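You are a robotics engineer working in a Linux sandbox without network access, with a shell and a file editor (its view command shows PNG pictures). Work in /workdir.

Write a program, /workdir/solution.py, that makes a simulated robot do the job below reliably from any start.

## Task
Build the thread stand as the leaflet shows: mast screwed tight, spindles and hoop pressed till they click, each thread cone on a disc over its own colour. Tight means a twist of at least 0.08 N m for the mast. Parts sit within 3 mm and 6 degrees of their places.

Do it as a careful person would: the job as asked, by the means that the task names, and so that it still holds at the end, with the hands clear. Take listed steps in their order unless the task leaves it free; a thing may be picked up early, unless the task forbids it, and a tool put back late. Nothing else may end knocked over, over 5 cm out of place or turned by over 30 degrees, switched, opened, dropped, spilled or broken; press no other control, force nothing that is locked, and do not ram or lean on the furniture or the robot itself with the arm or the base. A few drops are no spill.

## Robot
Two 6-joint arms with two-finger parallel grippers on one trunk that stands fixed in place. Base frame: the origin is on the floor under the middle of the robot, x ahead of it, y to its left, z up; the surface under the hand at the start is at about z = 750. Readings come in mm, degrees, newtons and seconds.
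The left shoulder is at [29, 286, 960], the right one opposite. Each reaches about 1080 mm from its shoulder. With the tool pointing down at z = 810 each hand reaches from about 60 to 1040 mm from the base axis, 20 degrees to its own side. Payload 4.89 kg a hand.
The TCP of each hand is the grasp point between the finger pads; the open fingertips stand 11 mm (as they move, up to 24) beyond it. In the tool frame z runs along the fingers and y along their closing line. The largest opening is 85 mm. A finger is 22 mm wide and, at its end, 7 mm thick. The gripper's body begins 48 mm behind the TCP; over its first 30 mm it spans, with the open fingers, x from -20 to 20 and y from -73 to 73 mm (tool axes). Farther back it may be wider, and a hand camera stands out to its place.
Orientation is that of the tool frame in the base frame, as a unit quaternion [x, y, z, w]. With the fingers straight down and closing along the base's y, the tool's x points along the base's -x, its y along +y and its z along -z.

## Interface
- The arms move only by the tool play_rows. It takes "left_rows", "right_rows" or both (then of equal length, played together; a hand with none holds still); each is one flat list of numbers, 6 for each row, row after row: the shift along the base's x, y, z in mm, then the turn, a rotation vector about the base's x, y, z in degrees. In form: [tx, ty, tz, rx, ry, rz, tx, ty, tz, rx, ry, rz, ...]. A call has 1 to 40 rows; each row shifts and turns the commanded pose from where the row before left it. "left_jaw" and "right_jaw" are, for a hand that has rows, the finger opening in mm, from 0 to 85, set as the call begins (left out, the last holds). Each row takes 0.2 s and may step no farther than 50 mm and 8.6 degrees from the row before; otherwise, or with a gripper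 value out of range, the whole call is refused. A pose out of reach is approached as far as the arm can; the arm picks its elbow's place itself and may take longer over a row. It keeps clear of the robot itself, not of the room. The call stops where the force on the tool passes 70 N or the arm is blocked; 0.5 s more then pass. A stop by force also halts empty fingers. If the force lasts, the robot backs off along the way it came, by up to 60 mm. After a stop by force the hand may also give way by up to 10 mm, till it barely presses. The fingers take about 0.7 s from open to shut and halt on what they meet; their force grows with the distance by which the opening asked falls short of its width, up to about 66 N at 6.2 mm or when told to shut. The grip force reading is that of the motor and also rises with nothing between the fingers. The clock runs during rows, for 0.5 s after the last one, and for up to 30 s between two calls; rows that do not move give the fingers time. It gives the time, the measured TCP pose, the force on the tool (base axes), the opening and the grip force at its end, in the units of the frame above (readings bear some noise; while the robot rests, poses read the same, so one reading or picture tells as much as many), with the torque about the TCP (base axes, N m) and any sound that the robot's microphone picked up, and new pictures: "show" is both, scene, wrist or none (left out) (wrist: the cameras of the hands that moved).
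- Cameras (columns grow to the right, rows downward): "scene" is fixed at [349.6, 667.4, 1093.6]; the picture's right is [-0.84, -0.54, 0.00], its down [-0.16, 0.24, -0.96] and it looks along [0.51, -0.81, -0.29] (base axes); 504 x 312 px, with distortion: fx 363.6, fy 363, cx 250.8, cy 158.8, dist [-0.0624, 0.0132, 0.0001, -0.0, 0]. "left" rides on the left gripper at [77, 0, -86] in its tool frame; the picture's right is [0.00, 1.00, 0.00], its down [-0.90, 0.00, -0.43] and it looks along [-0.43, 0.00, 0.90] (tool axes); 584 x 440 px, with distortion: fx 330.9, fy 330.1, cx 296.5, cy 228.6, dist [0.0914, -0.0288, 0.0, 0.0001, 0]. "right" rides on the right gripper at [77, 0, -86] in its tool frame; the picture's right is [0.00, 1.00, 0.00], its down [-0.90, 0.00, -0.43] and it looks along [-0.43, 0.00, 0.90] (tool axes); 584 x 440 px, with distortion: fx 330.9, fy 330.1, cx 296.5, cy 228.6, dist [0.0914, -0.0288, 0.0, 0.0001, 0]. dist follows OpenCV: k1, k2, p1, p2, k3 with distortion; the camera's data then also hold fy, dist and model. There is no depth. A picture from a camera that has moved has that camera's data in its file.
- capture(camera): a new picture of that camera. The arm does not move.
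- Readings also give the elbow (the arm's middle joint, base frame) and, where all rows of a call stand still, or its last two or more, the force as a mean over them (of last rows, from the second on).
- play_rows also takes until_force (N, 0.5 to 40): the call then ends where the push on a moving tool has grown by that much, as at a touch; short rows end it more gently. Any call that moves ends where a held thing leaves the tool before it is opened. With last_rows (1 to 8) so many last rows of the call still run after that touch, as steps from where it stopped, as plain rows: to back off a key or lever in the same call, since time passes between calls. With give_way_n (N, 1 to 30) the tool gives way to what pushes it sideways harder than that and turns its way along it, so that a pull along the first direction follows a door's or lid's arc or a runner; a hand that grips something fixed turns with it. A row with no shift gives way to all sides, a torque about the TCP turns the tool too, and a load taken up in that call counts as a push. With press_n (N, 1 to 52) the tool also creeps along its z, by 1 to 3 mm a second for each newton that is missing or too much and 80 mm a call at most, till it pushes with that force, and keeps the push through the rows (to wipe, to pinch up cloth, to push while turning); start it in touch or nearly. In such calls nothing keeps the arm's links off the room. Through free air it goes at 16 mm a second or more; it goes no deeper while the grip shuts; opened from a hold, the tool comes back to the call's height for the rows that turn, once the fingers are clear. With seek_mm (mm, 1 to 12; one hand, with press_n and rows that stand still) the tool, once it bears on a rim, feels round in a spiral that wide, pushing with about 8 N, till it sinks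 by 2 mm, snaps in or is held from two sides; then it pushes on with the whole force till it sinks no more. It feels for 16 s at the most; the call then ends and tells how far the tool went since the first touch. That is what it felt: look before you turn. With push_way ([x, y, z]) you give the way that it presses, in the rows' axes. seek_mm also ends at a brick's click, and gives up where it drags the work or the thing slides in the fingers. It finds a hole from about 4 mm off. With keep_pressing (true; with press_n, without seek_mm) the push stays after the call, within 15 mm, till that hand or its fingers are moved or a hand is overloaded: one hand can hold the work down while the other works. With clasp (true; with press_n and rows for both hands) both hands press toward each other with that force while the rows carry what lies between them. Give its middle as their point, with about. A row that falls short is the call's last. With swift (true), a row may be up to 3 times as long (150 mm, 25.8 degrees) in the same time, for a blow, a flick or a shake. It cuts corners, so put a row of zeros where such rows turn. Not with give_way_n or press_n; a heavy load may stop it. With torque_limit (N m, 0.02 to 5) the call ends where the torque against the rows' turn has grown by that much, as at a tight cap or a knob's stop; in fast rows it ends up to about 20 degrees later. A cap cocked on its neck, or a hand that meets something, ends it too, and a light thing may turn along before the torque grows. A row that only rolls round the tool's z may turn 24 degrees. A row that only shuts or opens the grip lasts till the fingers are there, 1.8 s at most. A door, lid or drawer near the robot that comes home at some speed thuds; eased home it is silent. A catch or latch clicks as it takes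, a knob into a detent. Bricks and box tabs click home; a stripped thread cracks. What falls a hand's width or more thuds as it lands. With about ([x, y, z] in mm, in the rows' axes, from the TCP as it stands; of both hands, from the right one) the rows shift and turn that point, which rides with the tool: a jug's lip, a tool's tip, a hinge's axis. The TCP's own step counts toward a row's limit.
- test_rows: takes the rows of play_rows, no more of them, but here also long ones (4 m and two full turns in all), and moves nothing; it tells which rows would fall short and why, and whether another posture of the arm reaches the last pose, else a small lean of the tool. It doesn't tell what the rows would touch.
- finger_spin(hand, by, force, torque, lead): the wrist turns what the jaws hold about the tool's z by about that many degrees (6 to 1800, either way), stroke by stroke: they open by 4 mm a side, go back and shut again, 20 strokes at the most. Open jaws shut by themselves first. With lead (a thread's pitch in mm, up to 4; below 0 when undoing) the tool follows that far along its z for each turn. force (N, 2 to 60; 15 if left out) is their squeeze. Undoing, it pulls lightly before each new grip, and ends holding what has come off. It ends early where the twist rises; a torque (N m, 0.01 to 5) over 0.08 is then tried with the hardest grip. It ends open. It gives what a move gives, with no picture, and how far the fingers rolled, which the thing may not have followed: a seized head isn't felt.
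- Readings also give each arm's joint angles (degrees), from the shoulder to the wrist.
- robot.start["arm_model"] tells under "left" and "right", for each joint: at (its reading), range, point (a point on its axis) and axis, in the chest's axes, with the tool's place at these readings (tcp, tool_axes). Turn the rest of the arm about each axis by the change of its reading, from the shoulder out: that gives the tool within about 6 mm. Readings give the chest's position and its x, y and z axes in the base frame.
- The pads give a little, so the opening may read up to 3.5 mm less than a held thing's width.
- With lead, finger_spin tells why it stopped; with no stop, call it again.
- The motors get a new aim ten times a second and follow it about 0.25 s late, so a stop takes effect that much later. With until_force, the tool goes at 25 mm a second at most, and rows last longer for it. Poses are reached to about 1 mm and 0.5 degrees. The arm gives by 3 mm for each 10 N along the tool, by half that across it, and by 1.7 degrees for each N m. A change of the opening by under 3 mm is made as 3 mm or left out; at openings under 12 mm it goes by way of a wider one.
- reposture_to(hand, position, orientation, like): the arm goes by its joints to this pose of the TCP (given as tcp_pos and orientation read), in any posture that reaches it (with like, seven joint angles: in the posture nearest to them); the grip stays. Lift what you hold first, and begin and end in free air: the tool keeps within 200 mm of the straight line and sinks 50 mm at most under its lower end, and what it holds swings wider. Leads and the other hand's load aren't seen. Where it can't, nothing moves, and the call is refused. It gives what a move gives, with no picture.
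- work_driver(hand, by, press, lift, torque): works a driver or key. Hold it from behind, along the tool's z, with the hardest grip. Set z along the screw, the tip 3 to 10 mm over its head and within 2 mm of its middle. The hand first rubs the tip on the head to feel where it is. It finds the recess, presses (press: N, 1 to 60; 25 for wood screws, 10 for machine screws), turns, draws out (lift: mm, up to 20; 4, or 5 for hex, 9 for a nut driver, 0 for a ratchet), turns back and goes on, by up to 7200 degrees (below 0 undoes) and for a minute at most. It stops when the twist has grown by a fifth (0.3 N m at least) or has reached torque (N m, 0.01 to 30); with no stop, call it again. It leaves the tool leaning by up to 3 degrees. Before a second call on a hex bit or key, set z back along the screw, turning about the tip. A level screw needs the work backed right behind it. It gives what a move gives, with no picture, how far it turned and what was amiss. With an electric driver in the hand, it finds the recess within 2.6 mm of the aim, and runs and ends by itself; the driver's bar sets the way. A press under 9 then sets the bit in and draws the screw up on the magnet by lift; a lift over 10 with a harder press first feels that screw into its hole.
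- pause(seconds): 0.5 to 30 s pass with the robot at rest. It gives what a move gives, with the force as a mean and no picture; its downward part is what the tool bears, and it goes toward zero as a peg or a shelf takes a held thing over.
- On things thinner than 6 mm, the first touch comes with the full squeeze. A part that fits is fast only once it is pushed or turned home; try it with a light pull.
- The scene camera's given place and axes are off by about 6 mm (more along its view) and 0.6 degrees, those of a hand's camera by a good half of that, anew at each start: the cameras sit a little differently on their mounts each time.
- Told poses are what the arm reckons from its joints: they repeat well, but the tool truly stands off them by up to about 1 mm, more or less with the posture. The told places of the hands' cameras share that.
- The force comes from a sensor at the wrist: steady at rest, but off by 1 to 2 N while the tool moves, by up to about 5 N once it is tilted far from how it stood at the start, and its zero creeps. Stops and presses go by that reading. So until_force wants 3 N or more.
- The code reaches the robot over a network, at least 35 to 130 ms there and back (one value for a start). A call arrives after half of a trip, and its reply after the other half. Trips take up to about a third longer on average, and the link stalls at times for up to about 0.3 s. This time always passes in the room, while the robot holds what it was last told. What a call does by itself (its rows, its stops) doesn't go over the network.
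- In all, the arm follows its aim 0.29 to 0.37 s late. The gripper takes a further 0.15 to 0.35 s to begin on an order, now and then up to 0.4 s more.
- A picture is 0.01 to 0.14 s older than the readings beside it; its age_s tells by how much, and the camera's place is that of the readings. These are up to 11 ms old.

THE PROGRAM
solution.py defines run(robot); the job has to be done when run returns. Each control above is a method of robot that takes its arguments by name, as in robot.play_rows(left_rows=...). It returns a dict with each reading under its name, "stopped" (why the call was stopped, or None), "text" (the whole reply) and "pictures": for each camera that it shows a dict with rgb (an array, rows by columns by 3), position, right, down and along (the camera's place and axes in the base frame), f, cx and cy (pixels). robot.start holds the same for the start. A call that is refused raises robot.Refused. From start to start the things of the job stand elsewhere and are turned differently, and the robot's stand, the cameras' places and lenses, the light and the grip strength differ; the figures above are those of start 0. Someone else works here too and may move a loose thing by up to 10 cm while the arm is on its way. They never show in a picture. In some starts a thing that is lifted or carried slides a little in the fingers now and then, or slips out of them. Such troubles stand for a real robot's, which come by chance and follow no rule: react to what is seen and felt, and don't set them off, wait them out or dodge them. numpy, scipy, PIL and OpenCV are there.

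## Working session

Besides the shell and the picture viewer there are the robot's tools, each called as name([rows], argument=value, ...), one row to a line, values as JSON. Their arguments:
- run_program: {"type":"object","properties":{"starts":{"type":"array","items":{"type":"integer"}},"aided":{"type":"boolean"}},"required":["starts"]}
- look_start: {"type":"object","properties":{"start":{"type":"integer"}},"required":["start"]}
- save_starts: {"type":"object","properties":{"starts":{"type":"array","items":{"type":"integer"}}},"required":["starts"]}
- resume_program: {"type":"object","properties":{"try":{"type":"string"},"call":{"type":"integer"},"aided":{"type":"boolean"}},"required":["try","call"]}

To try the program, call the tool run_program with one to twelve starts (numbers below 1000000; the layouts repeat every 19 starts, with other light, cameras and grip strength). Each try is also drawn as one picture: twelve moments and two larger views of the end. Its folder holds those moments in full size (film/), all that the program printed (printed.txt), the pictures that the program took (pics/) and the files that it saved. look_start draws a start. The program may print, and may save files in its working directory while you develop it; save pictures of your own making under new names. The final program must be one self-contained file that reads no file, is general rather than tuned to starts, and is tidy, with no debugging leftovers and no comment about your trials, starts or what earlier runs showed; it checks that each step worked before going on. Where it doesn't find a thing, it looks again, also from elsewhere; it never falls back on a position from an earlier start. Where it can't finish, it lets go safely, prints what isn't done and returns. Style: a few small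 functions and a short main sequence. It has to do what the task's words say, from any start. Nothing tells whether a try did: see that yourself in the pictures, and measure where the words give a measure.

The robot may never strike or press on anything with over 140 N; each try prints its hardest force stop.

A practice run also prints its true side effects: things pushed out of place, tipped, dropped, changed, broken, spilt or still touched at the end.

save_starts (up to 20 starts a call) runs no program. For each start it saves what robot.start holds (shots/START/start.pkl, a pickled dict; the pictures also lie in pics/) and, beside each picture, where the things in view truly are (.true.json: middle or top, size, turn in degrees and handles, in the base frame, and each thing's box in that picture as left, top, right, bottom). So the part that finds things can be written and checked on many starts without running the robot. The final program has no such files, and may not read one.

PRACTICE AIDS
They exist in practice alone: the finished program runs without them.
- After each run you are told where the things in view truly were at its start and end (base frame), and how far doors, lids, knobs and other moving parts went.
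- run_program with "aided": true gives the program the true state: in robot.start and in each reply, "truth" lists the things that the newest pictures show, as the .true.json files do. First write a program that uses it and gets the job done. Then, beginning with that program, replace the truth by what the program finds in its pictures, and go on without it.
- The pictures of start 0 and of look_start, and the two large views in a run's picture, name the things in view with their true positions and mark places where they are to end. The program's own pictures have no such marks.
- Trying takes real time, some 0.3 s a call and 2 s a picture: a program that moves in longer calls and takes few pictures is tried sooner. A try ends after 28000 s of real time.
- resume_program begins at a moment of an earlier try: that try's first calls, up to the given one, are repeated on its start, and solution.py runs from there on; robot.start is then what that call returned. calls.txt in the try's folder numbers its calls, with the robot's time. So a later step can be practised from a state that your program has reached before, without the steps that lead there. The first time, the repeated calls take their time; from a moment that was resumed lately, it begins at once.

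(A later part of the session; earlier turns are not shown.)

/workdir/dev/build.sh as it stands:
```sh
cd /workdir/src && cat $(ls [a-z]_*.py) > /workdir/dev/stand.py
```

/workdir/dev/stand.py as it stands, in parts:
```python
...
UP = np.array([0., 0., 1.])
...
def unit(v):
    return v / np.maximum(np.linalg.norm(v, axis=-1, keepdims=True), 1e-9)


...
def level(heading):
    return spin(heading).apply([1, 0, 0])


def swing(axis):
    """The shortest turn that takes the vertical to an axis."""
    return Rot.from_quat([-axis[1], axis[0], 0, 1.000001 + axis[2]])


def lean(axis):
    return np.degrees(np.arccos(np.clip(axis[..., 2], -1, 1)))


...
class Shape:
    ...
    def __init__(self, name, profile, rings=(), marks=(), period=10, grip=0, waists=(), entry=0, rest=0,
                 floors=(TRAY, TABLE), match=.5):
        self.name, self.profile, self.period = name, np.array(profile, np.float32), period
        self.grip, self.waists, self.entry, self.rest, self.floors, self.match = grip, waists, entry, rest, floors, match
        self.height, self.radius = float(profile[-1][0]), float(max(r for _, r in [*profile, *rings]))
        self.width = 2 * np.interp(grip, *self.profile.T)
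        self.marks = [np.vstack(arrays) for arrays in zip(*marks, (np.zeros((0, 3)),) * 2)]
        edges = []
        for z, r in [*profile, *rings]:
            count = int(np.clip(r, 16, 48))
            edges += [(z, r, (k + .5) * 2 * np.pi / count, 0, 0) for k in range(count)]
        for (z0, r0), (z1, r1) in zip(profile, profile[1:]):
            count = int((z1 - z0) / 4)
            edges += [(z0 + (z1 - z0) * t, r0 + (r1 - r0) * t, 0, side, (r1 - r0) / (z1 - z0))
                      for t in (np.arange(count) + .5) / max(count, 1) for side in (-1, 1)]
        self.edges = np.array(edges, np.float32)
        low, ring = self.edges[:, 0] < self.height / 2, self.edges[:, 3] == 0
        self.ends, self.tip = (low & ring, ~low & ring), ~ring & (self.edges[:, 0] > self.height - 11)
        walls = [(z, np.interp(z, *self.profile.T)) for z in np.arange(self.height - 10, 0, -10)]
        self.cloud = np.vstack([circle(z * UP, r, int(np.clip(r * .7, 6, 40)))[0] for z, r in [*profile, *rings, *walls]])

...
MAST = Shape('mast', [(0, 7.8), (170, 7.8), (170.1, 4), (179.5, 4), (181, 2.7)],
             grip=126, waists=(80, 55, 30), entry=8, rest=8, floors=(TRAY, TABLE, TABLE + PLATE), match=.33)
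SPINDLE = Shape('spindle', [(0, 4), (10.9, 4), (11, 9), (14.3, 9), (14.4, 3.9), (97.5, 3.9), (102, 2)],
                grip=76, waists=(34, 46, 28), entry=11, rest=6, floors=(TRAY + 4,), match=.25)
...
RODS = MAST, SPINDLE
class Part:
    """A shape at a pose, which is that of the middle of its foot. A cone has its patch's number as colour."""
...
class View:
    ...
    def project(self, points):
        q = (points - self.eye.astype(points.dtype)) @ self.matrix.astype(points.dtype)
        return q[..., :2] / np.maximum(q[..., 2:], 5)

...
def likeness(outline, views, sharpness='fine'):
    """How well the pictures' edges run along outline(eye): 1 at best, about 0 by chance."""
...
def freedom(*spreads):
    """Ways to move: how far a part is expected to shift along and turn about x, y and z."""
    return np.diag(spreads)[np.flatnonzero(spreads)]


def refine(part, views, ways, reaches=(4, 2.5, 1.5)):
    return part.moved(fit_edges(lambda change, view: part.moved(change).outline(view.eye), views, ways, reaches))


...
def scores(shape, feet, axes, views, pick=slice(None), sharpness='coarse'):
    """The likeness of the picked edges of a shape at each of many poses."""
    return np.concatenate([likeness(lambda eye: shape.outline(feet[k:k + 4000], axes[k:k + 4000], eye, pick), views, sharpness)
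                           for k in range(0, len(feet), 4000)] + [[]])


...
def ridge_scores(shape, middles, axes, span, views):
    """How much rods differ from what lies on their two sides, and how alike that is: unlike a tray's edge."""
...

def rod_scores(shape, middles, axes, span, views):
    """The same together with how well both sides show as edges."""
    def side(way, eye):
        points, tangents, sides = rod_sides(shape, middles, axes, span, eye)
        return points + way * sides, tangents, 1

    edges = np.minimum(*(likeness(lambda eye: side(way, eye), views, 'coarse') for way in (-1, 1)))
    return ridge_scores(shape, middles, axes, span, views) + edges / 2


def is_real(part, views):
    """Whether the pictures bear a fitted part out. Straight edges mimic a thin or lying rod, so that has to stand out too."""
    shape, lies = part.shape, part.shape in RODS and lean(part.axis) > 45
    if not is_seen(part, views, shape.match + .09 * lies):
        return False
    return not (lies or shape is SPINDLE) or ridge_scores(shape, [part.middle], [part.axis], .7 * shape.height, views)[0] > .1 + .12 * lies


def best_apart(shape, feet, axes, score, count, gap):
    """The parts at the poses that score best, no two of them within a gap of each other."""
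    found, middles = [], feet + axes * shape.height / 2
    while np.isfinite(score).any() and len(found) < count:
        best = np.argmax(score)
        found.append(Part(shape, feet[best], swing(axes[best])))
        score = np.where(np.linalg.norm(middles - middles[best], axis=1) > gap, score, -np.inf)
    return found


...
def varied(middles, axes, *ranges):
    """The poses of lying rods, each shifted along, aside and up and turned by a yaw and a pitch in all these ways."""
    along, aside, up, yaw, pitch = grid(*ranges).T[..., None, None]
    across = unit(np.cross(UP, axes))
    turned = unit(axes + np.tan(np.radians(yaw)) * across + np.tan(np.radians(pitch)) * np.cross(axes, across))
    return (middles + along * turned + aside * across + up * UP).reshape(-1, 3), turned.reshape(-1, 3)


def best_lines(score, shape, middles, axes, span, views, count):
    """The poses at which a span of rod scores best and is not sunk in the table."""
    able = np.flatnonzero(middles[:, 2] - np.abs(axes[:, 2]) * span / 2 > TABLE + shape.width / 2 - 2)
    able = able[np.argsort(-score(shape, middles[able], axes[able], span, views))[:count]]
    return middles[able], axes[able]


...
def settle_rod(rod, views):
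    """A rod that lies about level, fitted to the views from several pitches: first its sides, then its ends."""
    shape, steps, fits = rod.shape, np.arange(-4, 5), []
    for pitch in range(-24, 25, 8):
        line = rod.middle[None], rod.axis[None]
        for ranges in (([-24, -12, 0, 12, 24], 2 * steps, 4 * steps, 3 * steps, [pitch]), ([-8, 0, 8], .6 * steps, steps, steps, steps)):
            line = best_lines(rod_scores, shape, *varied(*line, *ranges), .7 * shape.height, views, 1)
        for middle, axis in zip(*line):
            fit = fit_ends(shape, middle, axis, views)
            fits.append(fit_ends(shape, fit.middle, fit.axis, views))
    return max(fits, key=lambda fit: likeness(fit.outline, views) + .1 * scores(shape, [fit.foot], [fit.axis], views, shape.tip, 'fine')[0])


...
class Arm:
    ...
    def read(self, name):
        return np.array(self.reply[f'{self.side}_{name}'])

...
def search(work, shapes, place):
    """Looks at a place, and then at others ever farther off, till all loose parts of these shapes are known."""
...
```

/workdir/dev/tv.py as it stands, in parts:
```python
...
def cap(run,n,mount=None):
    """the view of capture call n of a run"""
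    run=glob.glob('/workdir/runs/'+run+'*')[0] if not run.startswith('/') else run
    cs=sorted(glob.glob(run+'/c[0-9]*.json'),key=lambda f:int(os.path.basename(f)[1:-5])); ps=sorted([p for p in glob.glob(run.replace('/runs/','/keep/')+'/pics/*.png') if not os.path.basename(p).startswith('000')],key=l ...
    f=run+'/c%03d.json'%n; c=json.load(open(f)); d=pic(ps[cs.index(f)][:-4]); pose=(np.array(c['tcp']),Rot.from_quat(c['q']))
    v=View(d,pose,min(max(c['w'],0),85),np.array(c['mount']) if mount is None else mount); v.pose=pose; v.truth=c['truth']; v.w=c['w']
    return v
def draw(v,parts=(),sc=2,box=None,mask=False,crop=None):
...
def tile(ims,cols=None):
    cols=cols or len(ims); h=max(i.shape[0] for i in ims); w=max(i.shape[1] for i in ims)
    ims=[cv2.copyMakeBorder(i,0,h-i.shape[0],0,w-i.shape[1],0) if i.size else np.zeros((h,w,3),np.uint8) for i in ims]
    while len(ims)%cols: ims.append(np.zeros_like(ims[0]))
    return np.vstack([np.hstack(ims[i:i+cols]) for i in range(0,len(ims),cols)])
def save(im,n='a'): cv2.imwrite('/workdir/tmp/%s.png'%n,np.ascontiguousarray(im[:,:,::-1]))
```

```bash
cd /workdir; cat dev/t3.py; cat dev/r7.py; grep -n -A6 "find_parts spindle" runs/022_start107/log.txt | cut -c1-150 | grep -v "#" | head -50
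```

```text
from tv import *
import re
def surveys(pat):
    for f in sorted(glob.glob('/workdir/runs/%s/log.txt'%pat)):
        run=f.split('/')[-2]; N=[]; done=set()
        for l in open(f):
            m=re.search(r'#(\d+) picture',l)
            if m: N.append(int(m.group(1)))
            m=re.match(r'calibrate base\[(.*?)\] l0 h(-?\d+)',l)
            if m: base=Part(BASE,np.array(m.group(1).split(),float),spin(float(m.group(2)))); cal=N[-4:]
            m=re.match(r'find_parts (disc|mast)',l)
            if m and m.group(1) not in done: done.add(m.group(1)); yield run,m.group(1),N[-3:],base,cal
def err(p,V):
    T=[t for v in V for t in v.truth if p.shape.name in t['name'].split()[-1]]
    if not T: return np.zeros(3),0
    t=min(T,key=lambda t:np.linalg.norm(t['centre']-p.middle)); return p.middle-t['centre'],t['tilt']
if __name__=='__main__':
  for run,kind,N,base,cal in list(surveys(os.environ.get('RUNS','01[034]*')))[int(sys.argv[1])::2]:
    V=[cap(run,n) for n in N]; col=patch_colours(base,[cap(run,n,V[0].picture is None or None) for n in cal]); known=[]; t=time.time(); out=''
    for sh,n in ((DISC,6),(CONE,6)) if kind=='disc' else ((MAST,1),(SPINDLE,6),(HOOP,1)):
        if sh.name not in sys.argv[2:]: continue
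        F=find_parts(sh,V,base.foot+[-60,235 if kind=='disc' else -225,0],n,known,col); known+=F
        out+=' %s %d m%.2f'%(sh.name,len(F),min([likeness(p.outline,V) for p in F]+[1]))+(' r%.2f'%min([ridge_scores(sh,[p.middle],[p.axis],.7*sh.height,V)[0] for p in F]+[1]) if sh in RODS else '')
        for p in F:
            e,tl=err(p,V)
            if (np.linalg.norm(e)>2.5 and not 45<np.linalg.norm(e)<65) or lean(p.axis)>1 or tl>2: out+=' [e%s l%.0f true%d m%.2f]'%(e.round(1),lean(p.axis),tl,likeness(p.outline,V))
    if out: print(run[4:],int(run[9:])%19,out,'%.0fs'%(time.time()-t))
"""close-up fits on the dataset"""
from r5 import *
import pickle
o=[]; NN=list(notes()); C=[x for x in NN if x[1]['kind']=='close']
f='/workdir/tmp/cands%s.pkl'%sys.argv[1]; cache=pickle.load(open(f,'rb')) if os.path.exists(f) else {}
for run,n in C[int(sys.argv[1])::2]:
    far=[m for r,m in NN if r==run and m['kind']=='far']; b=far[-1]['base']
    known=[] if any(r==run and m['kind']=='mast' for r,m in NN) else [Part(MAST,[b[0],b[1],778])]
    V=[cap(run,k).without(known) for k in n['N']]; t=min(true_rods(V),key=lambda t:np.linalg.norm(np.subtract(t['centre'],n['centre']))); c=np.array(t['centre'])
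    key=run,n['N'][0]
    if key not in cache:
        cache[key]=None
        for m in sorted(far[-3:],key=lambda m:np.linalg.norm(np.subtract(m['centre'],c))):
            R=[p for p in lying_rods(SPINDLE,[cap(run,k).without(known) for k in m['N']],np.array(m['centre'])) if np.linalg.norm(p.middle-c)<38]
            if R: cache[key]=R[0].foot,R[0].axis; break
    if cache[key] is None: print(run[9:],c,'no candidate'); continue
    r=Part(SPINDLE,cache[key][0],swing(cache[key][1])); p=settle_rod(r,V); 
    q=refine(Part(SPINDLE,p.foot+102*p.axis,swing(-p.axis)),V,freedom(2,2,2,3,3,3),(2.5,1.5))
    print(run[9:],c.astype(int),'e',(p.middle-c).round(1),'l%.0f/%d m%.2f'%(lean(p.axis),t['tilt'],likeness(p.outline,V)),sections(p,V),'flip m%.2f'%likeness(q.outline,V),sections(q,V)[:2],flush=True)
    v=V[2]; u=np.clip(v.project(c).astype(int),[80,70],[500,370]); o.append(draw(v,[p],1.5,crop=(u[0]-80,u[1]-70,u[0]+80,u[1]+70)))
pickle.dump(cache,open(f,'wb')); save(tile(o,6),'b'+sys.argv[1])
56:find_parts spindle 6/6
57-     spindle[ 664.5 -150.1  762.0] l0 h0 err[-0.5 -0.1  0.0] m0.39[0.4, 0.2, 0.41]
58-     spindle[ 719.5 -250.9  762.0] l0 h0 err[54.5 -0.9  0.0] m0.36[0.33, 0.09, 0.39]
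59-     spindle[ 664.2 -250.3  762.0] l0 h0 err[-0.8 -0.3  0.0] m0.35[0.35, 0.15, 0.31]
60-     spindle[ 720.0 -150.6  762.0] l0 h0 err[55.0 -0.6  0.0] m0.34[0.2, 0.19, 0.51]
61-     spindle[ 664.4 -200.2  762.0] l0 h0 err[-0.6 -0.2  0.0] m0.31[0.35, 0.14, 0.25]
62-     spindle[ 719.5 -200.7  762.0] l0 h0 err[54.5 -0.7  0.0] m0.31[0.25, 0.15, 0.29] (2.1s)
--
342:find_parts spindle 3/3
343-     spindle[ 668.8 -208.1  762.0] l0 h0 err[-2.2 -0.1  0.0] m0.38[0.38, 0.31, 0.31]
344-     spindle[ 671.4 -158.2  762.0] l0 h0 err[-1.6 -0.2  0.0] m0.37[0.44, 0.24, 0.27]
345-     spindle[ 726.5 -161.6  762.0] l0 h0 err[53.5 -3.6  0.0] m0.36[0.39, 0.15, 0.51] (1.5s)
346-plan spindle[ 664.4 -200.2  762.0] l0 h0 err[-6.6  7.8  0.0] -> right held [ 0.0  0.0 88.5] t0 
--
392:find_parts spindle 4/5
393-     spindle[ 672.6 -158.1  762.0] l0 h0 err[-0.4 -0.1  0.0] m0.40[0.46, 0.21, 0.49]
394-     spindle[ 725.1 -210.8  762.0] l0 h0 err[ 52.1 -52.8   0.0] m0.39[0.42, 0.24, 0.45]
395-     spindle[ 727.8 -161.6  762.0] l0 h-0 err[54.8 -3.6  0.0] m0.39[0.42, 0.16, 0.46]
396-     spindle[ 722.3 -261.0  762.0] l0 h0 err[  49.3 -103.0    0.0] m0.38[0.41, 0.18, 0.42] (1.9s)
397-lying_rods spindle[ 506.4 -296.6  754.4] l85 h0 err[-115.8 -135.9  -54.1] | spindle[ 862.5 -151.1  774.5] l85 h0 err[166.2 -89.6 -38.1] | spindle[
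--
440:find_parts spindle 1/1
441-     spindle[ 668.9 -207.9  762.0] l0 h0 err[ -4.1 -49.9   0.0] m0.36[0.65, 0.2, 0.31] (1.2s)
442-plan spindle[ 668.9 -207.9  762.0] l0 h0 err[ -4.1 -49.9   0.0] -> right held [-0.0 -0.0 88.5] t0 
445-recheck spindle[ 668.5 -208.3  762.0] l0 h0 err[ -4.5 -50.3   0.0] d[-0.4 -0.4] m0.28 
--
463:find_parts spindle 4/5
464-     spindle[ 724.8 -210.9  762.0] l0 h0 err[ 51.8 -52.9   0.0] m0.42[0.46, 0.25, 0.46]
465-     spindle[ 672.3 -158.2  762.0] l0 h-0 err[-0.7 -0.2  0.0] m0.42[0.47, 0.23, 0.51]
466-     spindle[ 727.6 -161.7  762.0] l0 h0 err[54.6 -3.7  0.0] m0.41[0.45, 0.18, 0.49]
467-     spindle[ 722.3 -261.0  762.0] l0 h0 err[  49.3 -103.0    0.0] m0.40[0.45, 0.18, 0.43] (2.0s)
468-lying_rods spindle[ 514.6 -293.3  759.9] l90 h0 err[-107.4 -135.3  -53.1] | spindle[ 602.5 -258.6  754.4] l85 h0 err[-117.9  -82.4  -54.1] | spind
--
511:find_parts spindle 0/1
512-      (1.1s)
513-lying_rods spindle[ 599.7 -277.5  759.9] l90 h0 err[-111.2  -85.3  -53.1] | spindle[ 878.3 -297.4  753.9] l90 h0 err[205.3 -88.4 -59.1] | spindle[
--
556:find_parts spindle 0/1
557-      (1.2s)
558-lying_rods spindle[ 594.8 -257.0  751.1] l80 h0 err[-125.1  -81.0  -53.1] | spindle[ 589.6 -342.3  753.9] l90 h0 err[ -86.1 -133.4  -59.1] (2.3s)
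--
584:find_parts spindle 0/1
585-      (1.1s)
586-lying_rods spindle[728.6  31.5 753.9] l90 h0 err[  5.9  14.2 -11.1] | spindle[543.3 165.6 753.9] l90 h0 err[-133.7   97.6  -11.1] | spindle[597.4 
--
613:find_parts spindle 0/1
614-      (1.1s)
615-lying_rods spindle[536.7 168.1 753.9] l90 h0 err[-140.4   97.4  -11.1] | spindle[727.1  20.7 753.9] l90 h0 err[  4.5   3.5 -11.1] | spindle[596.9 
--
723:find_parts spindle 0/1
```

```bash
cd /workdir; cat > dev/u1.py <<'EOF'
"""features of upright rods found in logs"""
from tv import *
import re
rows=[]
for f in sorted(glob.glob('/workdir/runs/02[12]*/log.txt')):
    run=f.split('/')[-2]; N=[]; L=open(f).read().split('\n'); first=True; cnt=0
    for i,l in enumerate(L):
        m=re.search(r'#(\d+) picture',l)
        if m: N.append(int(m.group(1)))
        m=re.match(r'find_parts (spindle|mast) (\d)',l)
        if m and int(m.group(2)):
            sh={'spindle':SPINDLE,'mast':MAST}[m.group(1)]; cnt+=1
            if cnt>9: break
            V=[cap(run,n) for n in N[-3:]]
            for k in range(int(m.group(2))):
                mm=re.search(r'\[(.*?)\] l(\d+)',L[i+1+k]); p=Part(sh,np.array(mm.group(1).split(),float))
                top=p.foot+(sh.height-22)*UP if sh is SPINDLE else p.foot+145*UP
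                up=(sh.edges[:,3]!=0)&(sh.edges[:,0]>sh.height*.5)
                f1=ridge_scores(sh,[top],[UP],32,V)[0]; f2=scores(sh,p.foot[None],UP[None],V,up,'fine')[0]
                f3=[scores(sh,p.foot[None],UP[None],[v],up,'fine')[0] for v in V]
                f4=scores(sh,p.foot[None],UP[None],V,sh.tip,'fine')[0]
                rows.append((sh.name,f2,'%s #%d %s m%.2f ridge %.2f topridge %.2f upper %.2f min %.2f tip %.2f %s'%(run[4:],N[-1],p.foot[:2].round(),likeness(p.outline,V),ridge_scores(sh,[p.middle],[UP],.7*sh.height,V)[0],f1,f2,min(f3),f4,'survey' if cnt<3 else '')))
for n in ('spindle','mast'):
    R=sorted(r for r in rows if r[0]==n); print(n,len(R))
    for r in R[:22 if n=='spindle' else 6]: print(r[2])
EOF
sh dev/build.sh; dev/py dev/u1.py
```

```text
spindle 148
start97 #1074 [ 663. -300.] m0.31 ridge 0.24 topridge 0.21 upper -0.18 min -0.37 tip -0.12 
start97 #1219 [ 664. -301.] m0.32 ridge 0.29 topridge 0.16 upper -0.16 min -0.40 tip -0.08 
start97 #465 [ 664. -300.] m0.33 ridge 0.27 topridge 0.24 upper -0.13 min -0.32 tip -0.05 
start97 #350 [ 664. -300.] m0.30 ridge 0.23 topridge 0.18 upper -0.13 min -0.37 tip 0.11 
start107 #315 [ 669. -208.] m0.36 ridge 0.31 topridge 0.18 upper 0.08 min -0.01 tip 0.14 
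start107 #35 [ 664. -200.] m0.31 ridge 0.25 topridge 0.06 upper 0.45 min 0.40 tip 0.31 survey
start88 #35 [ 665. -201.] m0.40 ridge 0.24 topridge 0.01 upper 0.47 min 0.43 tip 0.48 survey
start92 #35 [ 804. -203.] m0.38 ridge 0.26 topridge 0.25 upper 0.53 min 0.23 tip 0.53 survey
start107 #244 [ 671. -158.] m0.37 ridge 0.27 topridge 0.28 upper 0.53 min 0.24 tip 0.33 
start76 #35 [ 764. -250.] m0.36 ridge 0.24 topridge 0.20 upper 0.54 min 0.44 tip 0.46 survey
start84 #35 [ 664. -249.] m0.39 ridge 0.32 topridge 0.14 upper 0.54 min 0.46 tip 0.52 survey
start106 #35 [ 731. -198.] m0.42 ridge 0.32 topridge 0.26 upper 0.57 min 0.50 tip 0.38 survey
start112 #35 [ 715. -292.] m0.41 ridge 0.32 topridge 0.29 upper 0.58 min 0.57 tip 0.37 survey
start110 #35 [ 816. -150.] m0.43 ridge 0.26 topridge -0.05 upper 0.58 min 0.51 tip 0.58 survey
start80 #35 [ 714. -151.] m0.42 ridge 0.30 topridge 0.16 upper 0.58 min 0.55 tip 0.36 survey
start92 #35 [ 804. -253.] m0.38 ridge 0.43 topridge 0.45 upper 0.59 min 0.45 tip 0.53 survey
start94 #35 [ 792. -153.] m0.42 ridge 0.30 topridge 0.20 upper 0.59 min 0.44 tip 0.42 survey
start106 #128 [ 738. -210.] m0.39 ridge 0.23 topridge 0.30 upper 0.60 min 0.53 tip 0.50 
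start107 #35 [ 664. -150.] m0.39 ridge 0.41 topridge 0.33 upper 0.60 min 0.42 tip 0.53 survey
start107 #35 [ 664. -250.] m0.35 ridge 0.31 topridge 0.12 upper 0.61 min 0.46 tip 0.54 survey
start107 #244 [ 669. -208.] m0.38 ridge 0.32 topridge 0.32 upper 0.61 min 0.00 tip 0.58 
start99 #35 [ 716. -151.] m0.45 ridge 0.34 topridge 0.21 upper 0.62 min 0.54 tip 0.33 survey
mast 22
start96 #181 [ 988. -136.] m0.31 ridge -0.12 topridge -0.06 upper 0.28 min 0.00 tip 0.00 
start84 #35 [ 786. -249.] m0.41 ridge 0.35 topridge 0.29 upper 0.64 min 0.49 tip 0.10 survey
start94 #35 [ 912. -156.] m0.41 ridge 0.45 topridge 0.28 upper 0.66 min 0.36 tip 0.23 survey
start90 #35 [ 929. -291.] m0.41 ridge 0.35 topridge 0.03 upper 0.67 min 0.61 tip 0.33 survey
start92 #35 [ 924. -202.] m0.38 ridge 0.52 topridge 0.52 upper 0.67 min 0.61 tip 0.05 survey
start82 #35 [ 884. -148.] m0.45 ridge 0.45 topridge 0.30 upper 0.68 min 0.53 tip 0.37 survey
```

```bash
cd /workdir; cat dev/p1.py; grep -n "settle_rod\|plan \|PRINT\|check_base" runs/022_start110/log.txt | cut -c1-190 | sed -n 1,200p | grep -B3 -A3 "None" | head -40
```

```text
"""feasibility of taking parts that lie on the base"""
from tv import *
import pickle
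class R: pass
R.start=pickle.load(open('/workdir/shots/0/start.pkl','rb'))
rng=np.random.default_rng(0); sh={'spindle':SPINDLE,'cone':CONE,'disc':DISC,'mast':MAST}[sys.argv[1]]
from scipy.spatial import cKDTree
res={}
for trial in range(int(sys.argv[2])):
    w=Work(R); w.base=Part(BASE,[750,rng.uniform(-40,40),750],spin(rng.uniform(0,60))); w.layout=np.array([[480,-380],[900,380]]); k=int(rng.integers(0,6))
    w.mounted=[] if sh is MAST else [Part(MAST,28*UP)]+[Part(SPINDLE,s+16*UP) for s in (SOCKETS[:k] if sh is SPINDLE else SOCKETS)]
    if sh in(DISC,CONE): w.mounted+=[Part(DISC,s+31*UP) for s in (SOCKETS[:k] if sh is DISC else SOCKETS)]
    if sh is CONE: w.mounted+=[Part(CONE,s+41*UP) for s in SOCKETS[:k]]
    seat=Part(sh,SOCKETS[k]*(sh is not MAST)+{MAST:28,SPINDLE:16,DISC:31,CONE:41}[sh]*UP)
    cl=w.cloud(); cl=cl[cl[:,2]>766]
    for _ in range(5000):
        ax=level(rng.uniform(0,360)) if sh is not DISC else UP; r=130*np.sqrt(rng.uniform()); m=w.base.foot+r*level(rng.uniform(0,360))+(PLATE+(5 if sh is DISC else 6 if sh is SPINDLE else sh.radius))*UP
        p=Part(sh,m-ax*sh.height/2,swing(ax)); l=cl-p.foot; h=l@ax; d=np.linalg.norm(l-h[:,None]*ax,axis=1)
        if not ((d<np.interp(h,*sh.profile.T,left=-9,right=-9)+2)).any(): break
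    w.loose=[p]; c=plan(w,p,seat); key=None if c is None else ('side' if c[2] else 'top')+'%.0f'%(180-lean(c[1].axis))
    res.setdefault(key,[]).append((k,int(r)))
for k,v in res.items(): print(k,len(v),v if k is None else '')
340:PRINT Trouble: the spindle is not on its seat.
345:check_base True base[693.0  72.8 750.0] l0 h4 err[ 0.0 -0.2  0.0] m0.73 
363:settle_rod spindle[671.9 120.4 773.2] l93 h0 err[ 1.0 -0.9 -0.5] m0.46[0.13, -0.0, 0.64] axis[-0.31, -0.95, -0.05] (4.8s)
364:plan spindle[671.9 120.4 773.2] l93 h0 err[ 1.0 -0.9 -0.5] -> None 
365:plan spindle[ 871.2 -199.6  762.0] l0 h0 err[ 114.2 -276.6   -4.0] -> right held [ 0.0  0.0 88.5] t0 
380:check_base True base[693.6  73.6 750.0] l0 h3 err[0.6 0.6 0.0] m0.75 
390:plan spindle[671.9 120.4 773.2] l93 h0 err[ 1.0 -0.9 -0.5] -> None 
391:plan spindle[ 871.2 -149.7  762.0] l0 h0 err[ 114.2 -226.7   -4.0] -> right held [-0.0  0.0 88.5] t0 
406:PRINT Trouble: the spindle slipped out of the fingers.
412:check_base True base[692.9  73.0 750.0] l0 h3 err[-0.1  0.0  0.0] m0.65 
--
675:PRINT Trouble: the spindle does not go on.
682:check_base True base[693.2  73.3 750.0] l0 h3 err[0.2 0.3 0.0] m0.63 
700:settle_rod spindle[672.3 121.1 772.4] l92 h0 err[ 1.2 -0.3 -0.6] m0.49[0.19, -0.1, 0.59] axis[-0.32, -0.95, -0.04] (4.4s)
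701:plan spindle[672.3 121.1 772.4] l92 h0 err[ 1.2 -0.3 -0.6] -> None 
702:PRINT Trouble: there is no spindle to be had.
707:check_base True base[693.1  73.3 750.0] l0 h3 err[0.1 0.3 0.0] m0.62 
725:settle_rod spindle[672.0 121.0 773.2] l93 h-0 err[ 1.1 -0.4 -0.1] m0.49[0.21, -0.08, 0.6] axis[-0.31, -0.95, -0.05] (4.5s)
726:plan spindle[672.0 121.0 773.2] l93 h-0 err[ 1.1 -0.4 -0.1] -> None 
727:PRINT Trouble: there is no spindle to be had.
732:check_base True base[693.2  73.2 750.0] l0 h3 err[0.2 0.2 0.0] m0.64 
750:settle_rod spindle[672.4 120.8 773.1] l92 h0 err[ 1.1 -0.5  0.1] m0.48[0.18, -0.06, 0.59] axis[-0.32, -0.95, -0.04] (4.6s)
751:plan spindle[672.4 120.8 773.1] l92 h0 err[ 1.1 -0.5  0.1] -> None 
752:PRINT Trouble: there is no spindle to be had.
757:check_base True base[693.2  73.4 750.0] l0 h3 err[0.2 0.4 0.0] m0.63 
775:settle_rod spindle[672.2 120.9 773.2] l93 h0 err[ 1.1 -0.4 -0.4] m0.50[0.24, -0.09, 0.59] axis[-0.32, -0.95, -0.05] (4.6s)
776:plan spindle[672.2 120.9 773.2] l93 h0 err[ 1.1 -0.4 -0.4] -> None 
777:PRINT Trouble: there is no spindle to be had.
782:check_base True base[693.0  73.2 750.0] l0 h3 err[0.0 0.2 0.0] m0.64 
800:settle_rod spindle[672.5 120.8 773.0] l92 h-0 err[ 1.1 -0.5  0.1] m0.48[0.18, -0.12, 0.59] axis[-0.32, -0.95, -0.04] (4.8s)
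801:plan spindle[672.5 120.8 773.0] l92 h-0 err[ 1.1 -0.5  0.1] -> None 
802:PRINT Trouble: there is no spindle to be had.
807:check_base True base[693.1  73.4 750.0] l0 h3 err[0.1 0.4 0.0] m0.64 
825:settle_rod spindle[672.5 120.8 773.1] l93 h-0 err[ 1.1 -0.4 -0.5] m0.49[0.21, -0.09, 0.59] axis[-0.32, -0.95, -0.05] (4.7s)
826:plan spindle[672.5 120.8 773.1] l93 h-0 err[ 1.1 -0.4 -0.5] -> None 
827:PRINT Trouble: there is no spindle to be had.
828:PRINT Not mounted: spindle.
```

```bash
cd /workdir; grep -n "settle_rod" runs/022_start97/log.txt | grep -E "spindle\[ ?(7[0-9][0-9]|8[0-2][0-9])\.[0-9] +-?[0-9]?[0-9]\.[0-9] " | cut -c1-170 | head -12; dev/v 022_start97 "settle_rod spindle\[ ?(7[0-9][0-9]|8[0-2][0-9])\.[0-9] +-?[0-9]?[0-9]\.[0-9] " 0 10 0 220
```

```text
215:settle_rod spindle[807.3  -0.7 775.1] l103 h-1 err[-1.2  2.4  7.0] m0.28[0.07, 0.1, 0.37] axis[-0.85, 0.47, -0.22] (3.6s)
269:settle_rod spindle[802.0 -12.7 761.9] l93 h-1 err[-5.8 -6.0  2.5] m0.26[0.04, -0.35, 0.3] axis[-0.84, 0.54, -0.05] (3.3s)
323:settle_rod spindle[798.0 -13.6 778.4] l101 h-2 err[-7.3 -4.9 11.5] m0.29[-0.07, 0.05, 0.1] axis[-0.79, 0.58, -0.19] (3.4s)
359:settle_rod spindle[706.0  45.7 758.3] l68 h-1 err[-25.2  -8.2  20.7] m0.13[-0.25, 0.09, 0.2] axis[0.66, -0.64, 0.38] (4.8s)
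378:settle_rod spindle[808.2  -8.4 757.7] l89 h-1 err[-1.1 -4.1  1.5] m0.26[0.14, -0.24, 0.11] axis[-0.87, 0.5, 0.02] (3.5s)
441:settle_rod spindle[803.0 -10.3 771.2] l99 h1 err[-2.9 -1.8  6.4] m0.32[0.03, 0.07, 0.07] axis[-0.8, 0.58, -0.15] (3.3s)
784:settle_rod spindle[803.7   1.3 775.3] l103 h0 err[-5.0  3.9  6.8] m0.31[0.14, 0.05, 0.34] axis[-0.86, 0.46, -0.22] (3.3s)
793:settle_rod spindle[717.5  43.9 762.2] l95 h-0 err[-98.2  25.9   0.9] m0.16[-0.23, -0.46, 0.08] axis[-0.99, 0.06, -0.09] (3.3s)
829:settle_rod spindle[803.7   1.4 775.9] l103 h-0 err[-5.0  4.0  7.1] m0.30[0.13, 0.05, 0.36] axis[-0.86, 0.46, -0.23] (3.2s)
1001:settle_rod spindle[803.1  -9.4 765.9] l95 h-0 err[-5.0 -3.4  4.6] m0.24[0.13, -0.28, 0.06] axis[-0.84, 0.53, -0.08] (3.4s)
1019:settle_rod spindle[806.5  -4.4 759.1] l90 h-0 err[-3.6 -1.6  2.2] m0.28[0.22, -0.26, 0.02] axis[-0.88, 0.47, 0.0] (3.2s)
1176:settle_rod spindle[804.4   2.0 775.0] l103 h-0 err[-4.6  4.1  6.7] m0.29[0.13, 0.04, 0.37] axis[-0.86, 0.45, -0.22] (3.0s)
 (1.2s)
lying_rods spindle[799.1 -7.7 753.9] l90 h0 err[-10.0 -3.2 -3.1] | spindle[896.4 -116.1 753.9] l90 h0 err[126.1 -86.3 -3.1] | spindle[902.7 -248.6 765.4] l95 h0 err[164.0 -98.8 -56.1] | spindle[904.4 -196.8 753.9] l90 h0
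 #143 t499 r rows=24 jaw=85.0 [736.8 66.9 908.0] h-70 l4 F [-0.1 0.1 1.7] w 85.3 0.0 
#144  #145 t503 r rows=17 jaw=85.0 [665.0 18.2 889.1] h0 l20 F [0.1 0.1 1.1] w 85.3 0.0 
#146  #147 t506 r rows=10 jaw=85.0 [752.5 9.3 916.2] h-0 l17 F [-0.4 0.2 0.5] w 85.3 0.1 
#148  #149 t511 r rows=17 jaw=85.0 [737.1 -30.7 908.0] h70 l4 F [0.3 0.4 1.4] w 85.3 0.1 
#150 settle_rod spindle[807.3 -0.7 775.1] l103 h-1 err[-1.2 2.4 7.0] m0.28[0.07, 0.1, 0.37] axis[-0.85, 0.47, -0.22] (3.6s)
```

```bash
cd /workdir; cat > dev/u2.py <<'EOF'
from tv import *
V=[cap('022_start97',n) for n in (144,146,148,150)]
print([ (t['name'],t['centre'],t['tilt']) for v in V[:1] for t in v.truth if np.linalg.norm(np.subtract(t['centre'],[765,21,757]))<70])
p=Part(SPINDLE,[807.3,-.7,775.1],swing(unit(np.array([-.85,.47,-.22]))))
c=np.array([765,21,757.]); o=[]
for v in V:
    u=np.clip(v.project(c).astype(int),[110,90],[470,350]); o.append(draw(v,[],2,crop=(u[0]-110,u[1]-90,u[0]+110,u[1]+90),mask=True))
save(tile(o,2))
EOF
dev/py dev/u2.py
```

```text
[('green thread cone', [825.0, 3.0, 768.0], 94), ('spindle', [765.0, 21.0, 757.0], 93)]
```

View /workdir/tmp/a.png

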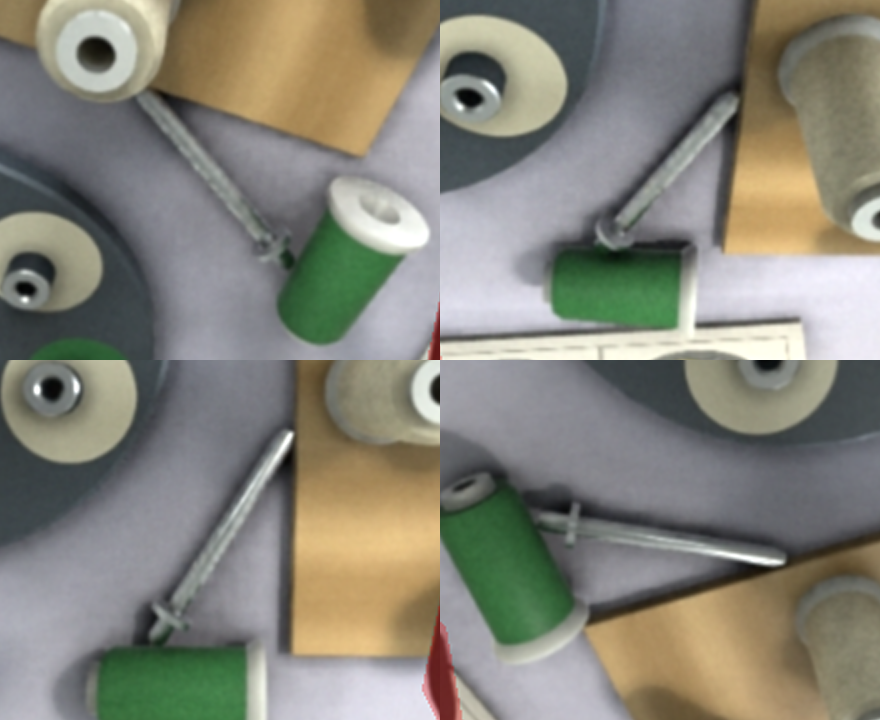

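```bash
cd /workdir; cat > dev/u2.py <<'EOF'
from tv import *
V=[cap('022_start97',n) for n in (144,146,148,150)]
c=np.array([765,21,757.]); o=[]
best=[]
for h in np.arange(140,160,2):
  for dz in (-1,0,1):
    ax=unit(level(h)-.055*UP); p=Part(SPINDLE,c+dz*UP-51*ax,swing(ax)); p=refine(p,V,freedom(2,2,2,3,3,3),(2.5,1.5)); best.append((likeness(p.outline,V),h,p))
best.sort(key=lambda b:-b[0])
for m,h,p in best[:3]: print(round(m,2),p.middle,p.axis,[round(float(likeness(p.outline,[v])),2) for v in V],ridge_scores(SPINDLE,[p.middle],[p.axis],71,V),rod_scores(SPINDLE,[p.middle],[p.axis],71,V))
p=best[0][2]
q=Part(SPINDLE,[807.3,-.7,775.1],swing(unit(np.array([-.85,.47,-.22])))); print(ridge_scores(SPINDLE,[q.middle],[q.axis],71,V),rod_scores(SPINDLE,[q.middle],[q.axis],71,V))
for x in (p,q):
  for v in V:
    u=np.clip(v.project(c).astype(int),[70,60],[470,350]); o.append(draw(v,[x],2.2,crop=(u[0]-70,u[1]-60,u[0]+70,u[1]+60),mask=True))
save(tile(o,4))
EOF
dev/py dev/u2.py
```

```text
0.46 [763.29  20.82 756.75] [-0.85  0.53 -0.05] [0.38, 0.42, 0.5, 0.56] [0.21] [0.46]
0.46 [763.28  20.91 756.68] [-0.85  0.53 -0.05] [0.38, 0.42, 0.5, 0.56] [0.21] [0.46]
0.46 [763.4   20.86 756.62] [-0.85  0.53 -0.05] [0.38, 0.42, 0.49, 0.56] [0.2] [0.45]
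[0.34] [0.46]
```

View /workdir/tmp/a.png

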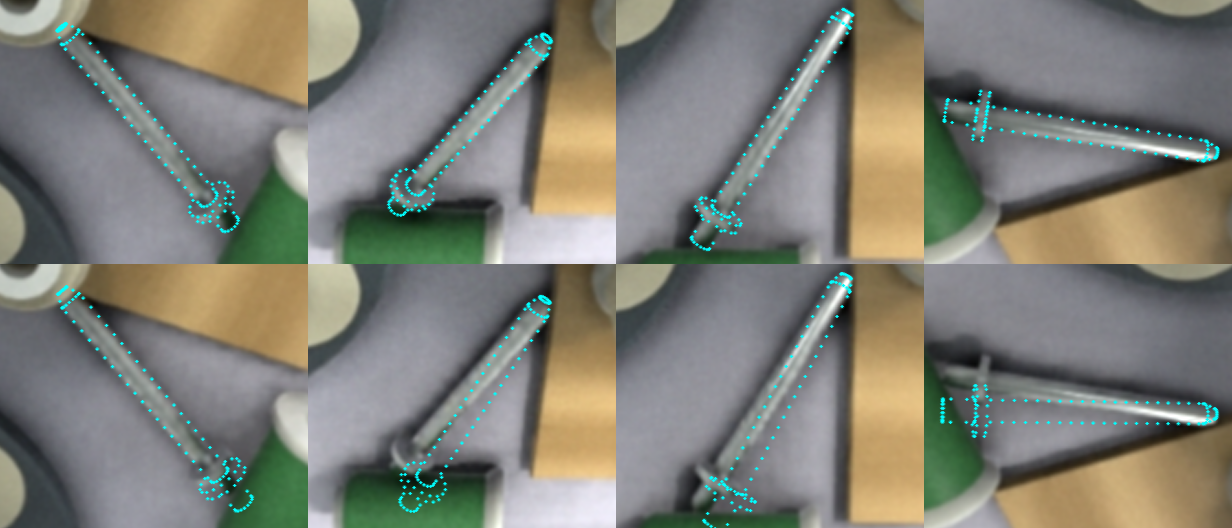

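```bash
cd /workdir; cat runs/022*/log.txt | grep "^settle_rod" | python3 -c "
import sys,re,numpy as np
seen=set()
for l in sys.stdin:
    m=re.search(r'settle_rod (\w+)\[(.*?)\] l(\d+) .*?(err\[(.*?)\])? m([\d.-]+)\[(.*?)\]',l)
    if not m: continue
    e=re.search(r'err\[(.*?)\]',l); e=np.linalg.norm(np.array(e.group(1).split(),float)) if e else -1
    p=np.array(m.group(2).split(),float); k=tuple((p/12).round())
    if float(m.group(6))>.29 and k not in seen: seen.add(k); print('%s m%s ridge%s e%.0f %s'%(m.group(1),m.group(6),m.group(7).split(',')[-1],e,p))
" | sort -k1,1 -k2,2
```

```text
mast m0.30 ridge -0.0 e-1 [803.9 -77.7 856.9]
mast m0.30 ridge -0.06 e-1 [ 834.5 -707.1  769.3]
mast m0.30 ridge 0.02 e-1 [ 748.6 -296.2  782.8]
mast m0.30 ridge 0.07 e-1 [ 831.6 -472.   768.2]
mast m0.30 ridge 0.17 e-1 [801.  477.5 851.6]
mast m0.30 ridge 0.2 e-1 [ 867.8 -498.1  765.3]
mast m0.31 ridge 0.16 e-1 [781.5 487.5 814.7]
mast m0.33 ridge -0.12 e-1 [ 773.2 -291.4  764.4]
mast m0.33 ridge 0.09 e-1 [ 761.6 -304.1  767.4]
mast m0.37 ridge 0.16 e-1 [944.9 108.6 778.3]
mast m0.38 ridge 0.18 e-1 [935.4 206.8 769.3]
mast m0.39 ridge 0.05 e-1 [899.   32.6 804.6]
mast m0.41 ridge 0.15 e-1 [922.4  14.2 790.5]
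mast m0.59 ridge 0.45 e-1 [ 729.2 -194.4  771.3]
mast m0.69 ridge 0.64 e-1 [ 687.8 -110.7  772.5]
mast m0.70 ridge 0.48 e-1 [ 674.6 -313.7  766.4]
mast m0.72 ridge 0.6 e-1 [ 813.3 -185.9  766.7]
mast m0.73 ridge 0.61 e-1 [ 814.  -186.5  766.6]
spindle m0.30 ridge 0.1 e389 [ 612.1 -272.7  760.5]
spindle m0.31 ridge 0.1 e281 [497.5 154.7 760.6]
spindle m0.31 ridge 0.34 e9 [803.7   1.3 775.3]
spindle m0.32 ridge 0.07 e7 [803.  -10.3 771.2]
spindle m0.33 ridge 0.17 e345 [ 584.3 -425.   760.5]
spindle m0.35 ridge 0.27 e4 [720.4  17.6 772.9]
spindle m0.38 ridge 0.3 e3 [718.7  18.7 777.1]
spindle m0.43 ridge 0.44 e190 [ 555.8 -121.1  759.9]
spindle m0.44 ridge 0.23 e1 [776.7  76.9 777.3]
spindle m0.44 ridge 0.52 e28 [694.1  13.4 771.4]
spindle m0.46 ridge 0.64 e1 [671.9 120.4 773.2]
spindle m0.53 ridge 0.58 e196 [671.7 -43.9 760.2]
spindle m0.55 ridge 0.48 e1 [660.9 -70.4 768.4]
spindle m0.55 ridge 0.61 e184 [ 622.8 -157.5  777.9]
```

```bash
cd /workdir; mkdir -p old/ctx7; cp src/*.py old/ctx7/; python3 - <<'EOF'
import re
def sub(f,a,b):
    s=open(f).read(); assert s.count(a)==1,(f,a,s.count(a)); open(f,'w').write(s.replace(a,b))
B,D,E,F=('src/%s.py'%n for n in ('b_parts','d_find','e_arm','f_job'))
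sub(B,"""        self.ends, self.tip = (low & ring, ~low & ring), ~ring & (self.edges[:, 0] > self.height - 11)
""","""        self.ends, self.shaft = (low & ring, ~low & ring), ~low & ~ring
        self.tip = ~ring & (self.edges[:, 0] > self.height - 11)
""")
sub(D,'''def rod_scores(shape, middles, axes, span, views):
    """The same together with how well both sides show as edges."""
''','''def side_scores(shape, middles, axes, span, views):
    """How well both sides of rods show as edges."""
''')
sub(D,'''    edges = np.minimum(*(likeness(lambda eye: side(way, eye), views, 'coarse') for way in (-1, 1)))
    return ridge_scores(shape, middles, axes, span, views) + edges / 2
''','''    return np.minimum(*(likeness(lambda eye: side(way, eye), views, 'coarse') for way in (-1, 1)))


def rod_scores(*rods):
    return ridge_scores(*rods) + side_scores(*rods) / 2
''')
s=open(D).read(); a=s.index('def is_real'); b=s.index('def best_apart')
s=s[:a]+'''def is_real(part, views):
    """Whether the pictures bear a fitted part out. Holders and straight edges mimic a rod, so its shaft has to stand out too."""
    shape, match = part.shape, likeness(part.outline, views)
    if shape not in RODS:
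        return match > shape.match
    if lean(part.axis) < 45:
        return match > shape.match and scores(shape, [part.foot], [part.axis], views, shape.shaft, 'fine')[0] > .33
    ridge = ridge_scores(shape, [part.middle], [part.axis], .7 * shape.height, views)[0]
    return match > shape.match + .09 and match + ridge / 2 > 1.9 * shape.match


'''+s[b:]; open(D,'w').write(s)
sub(D,"    for pitch in range(-24, 25, 8):\n","    for pitch, score in itertools.product(range(-24, 25, 8), (rod_scores, side_scores)):\n")
sub(D,"line = best_lines(rod_scores, shape, *varied(*line, *ranges)","line = best_lines(score, shape, *varied(*line, *ranges)")
EOF
sh dev/build.sh; cat >> dev/u2.py <<'EOF'
t=time.time(); r=settle_rod(Part(SPINDLE,[799.1,-7.7,753.9],swing(level(146))),V); print(r.middle,r.axis,likeness(r.outline,V),is_real(r,V),time.time()-t)
EOF
dev/py dev/u2.py | tail -1; (dev/py dev/r7.py 0 > tmp/r70.txt & dev/py dev/r7.py 1 > tmp/r71.txt; wait); cat tmp/r70.txt tmp/r71.txt | cut -c1-130
```

```text
[763.13  20.98 756.7 ] [-0.85  0.53 -0.06] 0.46234398265755416 True 7.866109609603882
76 [747 -48 771] e [-15.7  10.9   0.3] l93/93 m0.44 [0.1, 0.02, 0.5] flip m0.26 [-0.27, 0.02]
78 [ 656 -170  768] e [ 1.2  0.9 -0.3] l90/90 m0.47 [0.26, -0.05, 0.44] flip m0.26 [-0.36, 0.13]
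78 [683   1 768] e [ 0.3  0.3 -0.3] l98/98 m0.49 [0.21, 0.24, 0.57] flip m0.26 [-0.16, -0.14]
84 [602 -46 777] e [-0.1  1.7  0.5] l83/84 m0.46 [0.18, -0.04, 0.55] flip m0.32 [-0.31, 0.19]
84 [ 518 -136  757] e [-1.0  1.6  0.6] l93/93 m0.47 [0.26, -0.01, 0.44] flip m0.28 [-0.26, 0.12]
86 [ 831 -139  762] e [ 0.5 -1.4 -0.6] l90/90 m0.50 [0.21, 0.29, 0.34] flip m0.23 [-0.18, -0.2]
88 [682 -77 766] e [ 0.5 -0.7  0.5] l79/80 m0.51 [0.37, -0.03, 0.48] flip m0.30 [-0.3, 0.16]
88 [581 -90 757] e [ 0.1 -1.1 -0.1] l93/93 m0.55 [0.39, -0.08, 0.65] flip m0.30 [-0.33, 0.12]
90 [ 787 -236  762] e [1.0 0.7 0.0] l91/90 m0.45 [0.18, 0.23, 0.28] flip m0.20 [-0.14, -0.27]
92 [735 -88 768] e [-0.6 -0.3 -0.2] l99/98 m0.41 [0.16, -0.01, 0.4] flip m0.30 [-0.09, 0.02]
92 [781  69 770] e [1.1 0.8 0.4] l95/95 m0.44 [0.19, -0.05, 0.54] flip m0.29 [-0.2, 0.06]
76 [732 -37 771] e [ 9.9  2.0 -6.2] l82/93 m0.31 [0.0, -0.04, 0.4] flip m0.19 [-0.26, -0.03]
78 [ 582 -212  761] e [ 1.6 -0.9  0.9] l87/87 m0.46 [0.25, 0.1, 0.31] flip m0.21 [-0.22, -0.19]
82 [746 -38 768] e [-0.6 -0.2  0.8] l95/98 m0.39 [0.13, 0.13, 0.47] flip m0.20 [-0.17, -0.17]
84 [ 640 -122  775] e [-0.6  1.4  2.4] l62/64 m0.47 [0.37, 0.02, 0.62] flip m0.29 [-0.13, 0.23]
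86 [770 -93 768] e [ 0.3 -5.0 -1.2] l101/98 m0.43 [-0.05, 0.27, 0.47] flip m0.23 [-0.25, -0.42]
86 [686 101 765] e [ 6.5 12.7 -3.0] l85/103 m0.32 [0.22, 0.01, 0.2] flip m0.14 [-0.26, 0.05]
88 [652 -20 778] e [ 0.2 -1.7  0.7] l83/83 m0.54 [0.32, 0.08, 0.63] flip m0.31 [-0.19, 0.05]
90 [715 -43 771] e [ 1.9  1.2 -0.9] l94/93 m0.45 [0.17, -0.15, 0.46] flip m0.31 [-0.32, 0.07]
90 [ 775 -314  765] e [ 1.7 -2.9 -2.0] l96/93 m0.41 [0.02, 0.26, 0.43] flip m0.22 [-0.19, -0.26]
92 [1022.0  -32.0  757.0] no candidate
```

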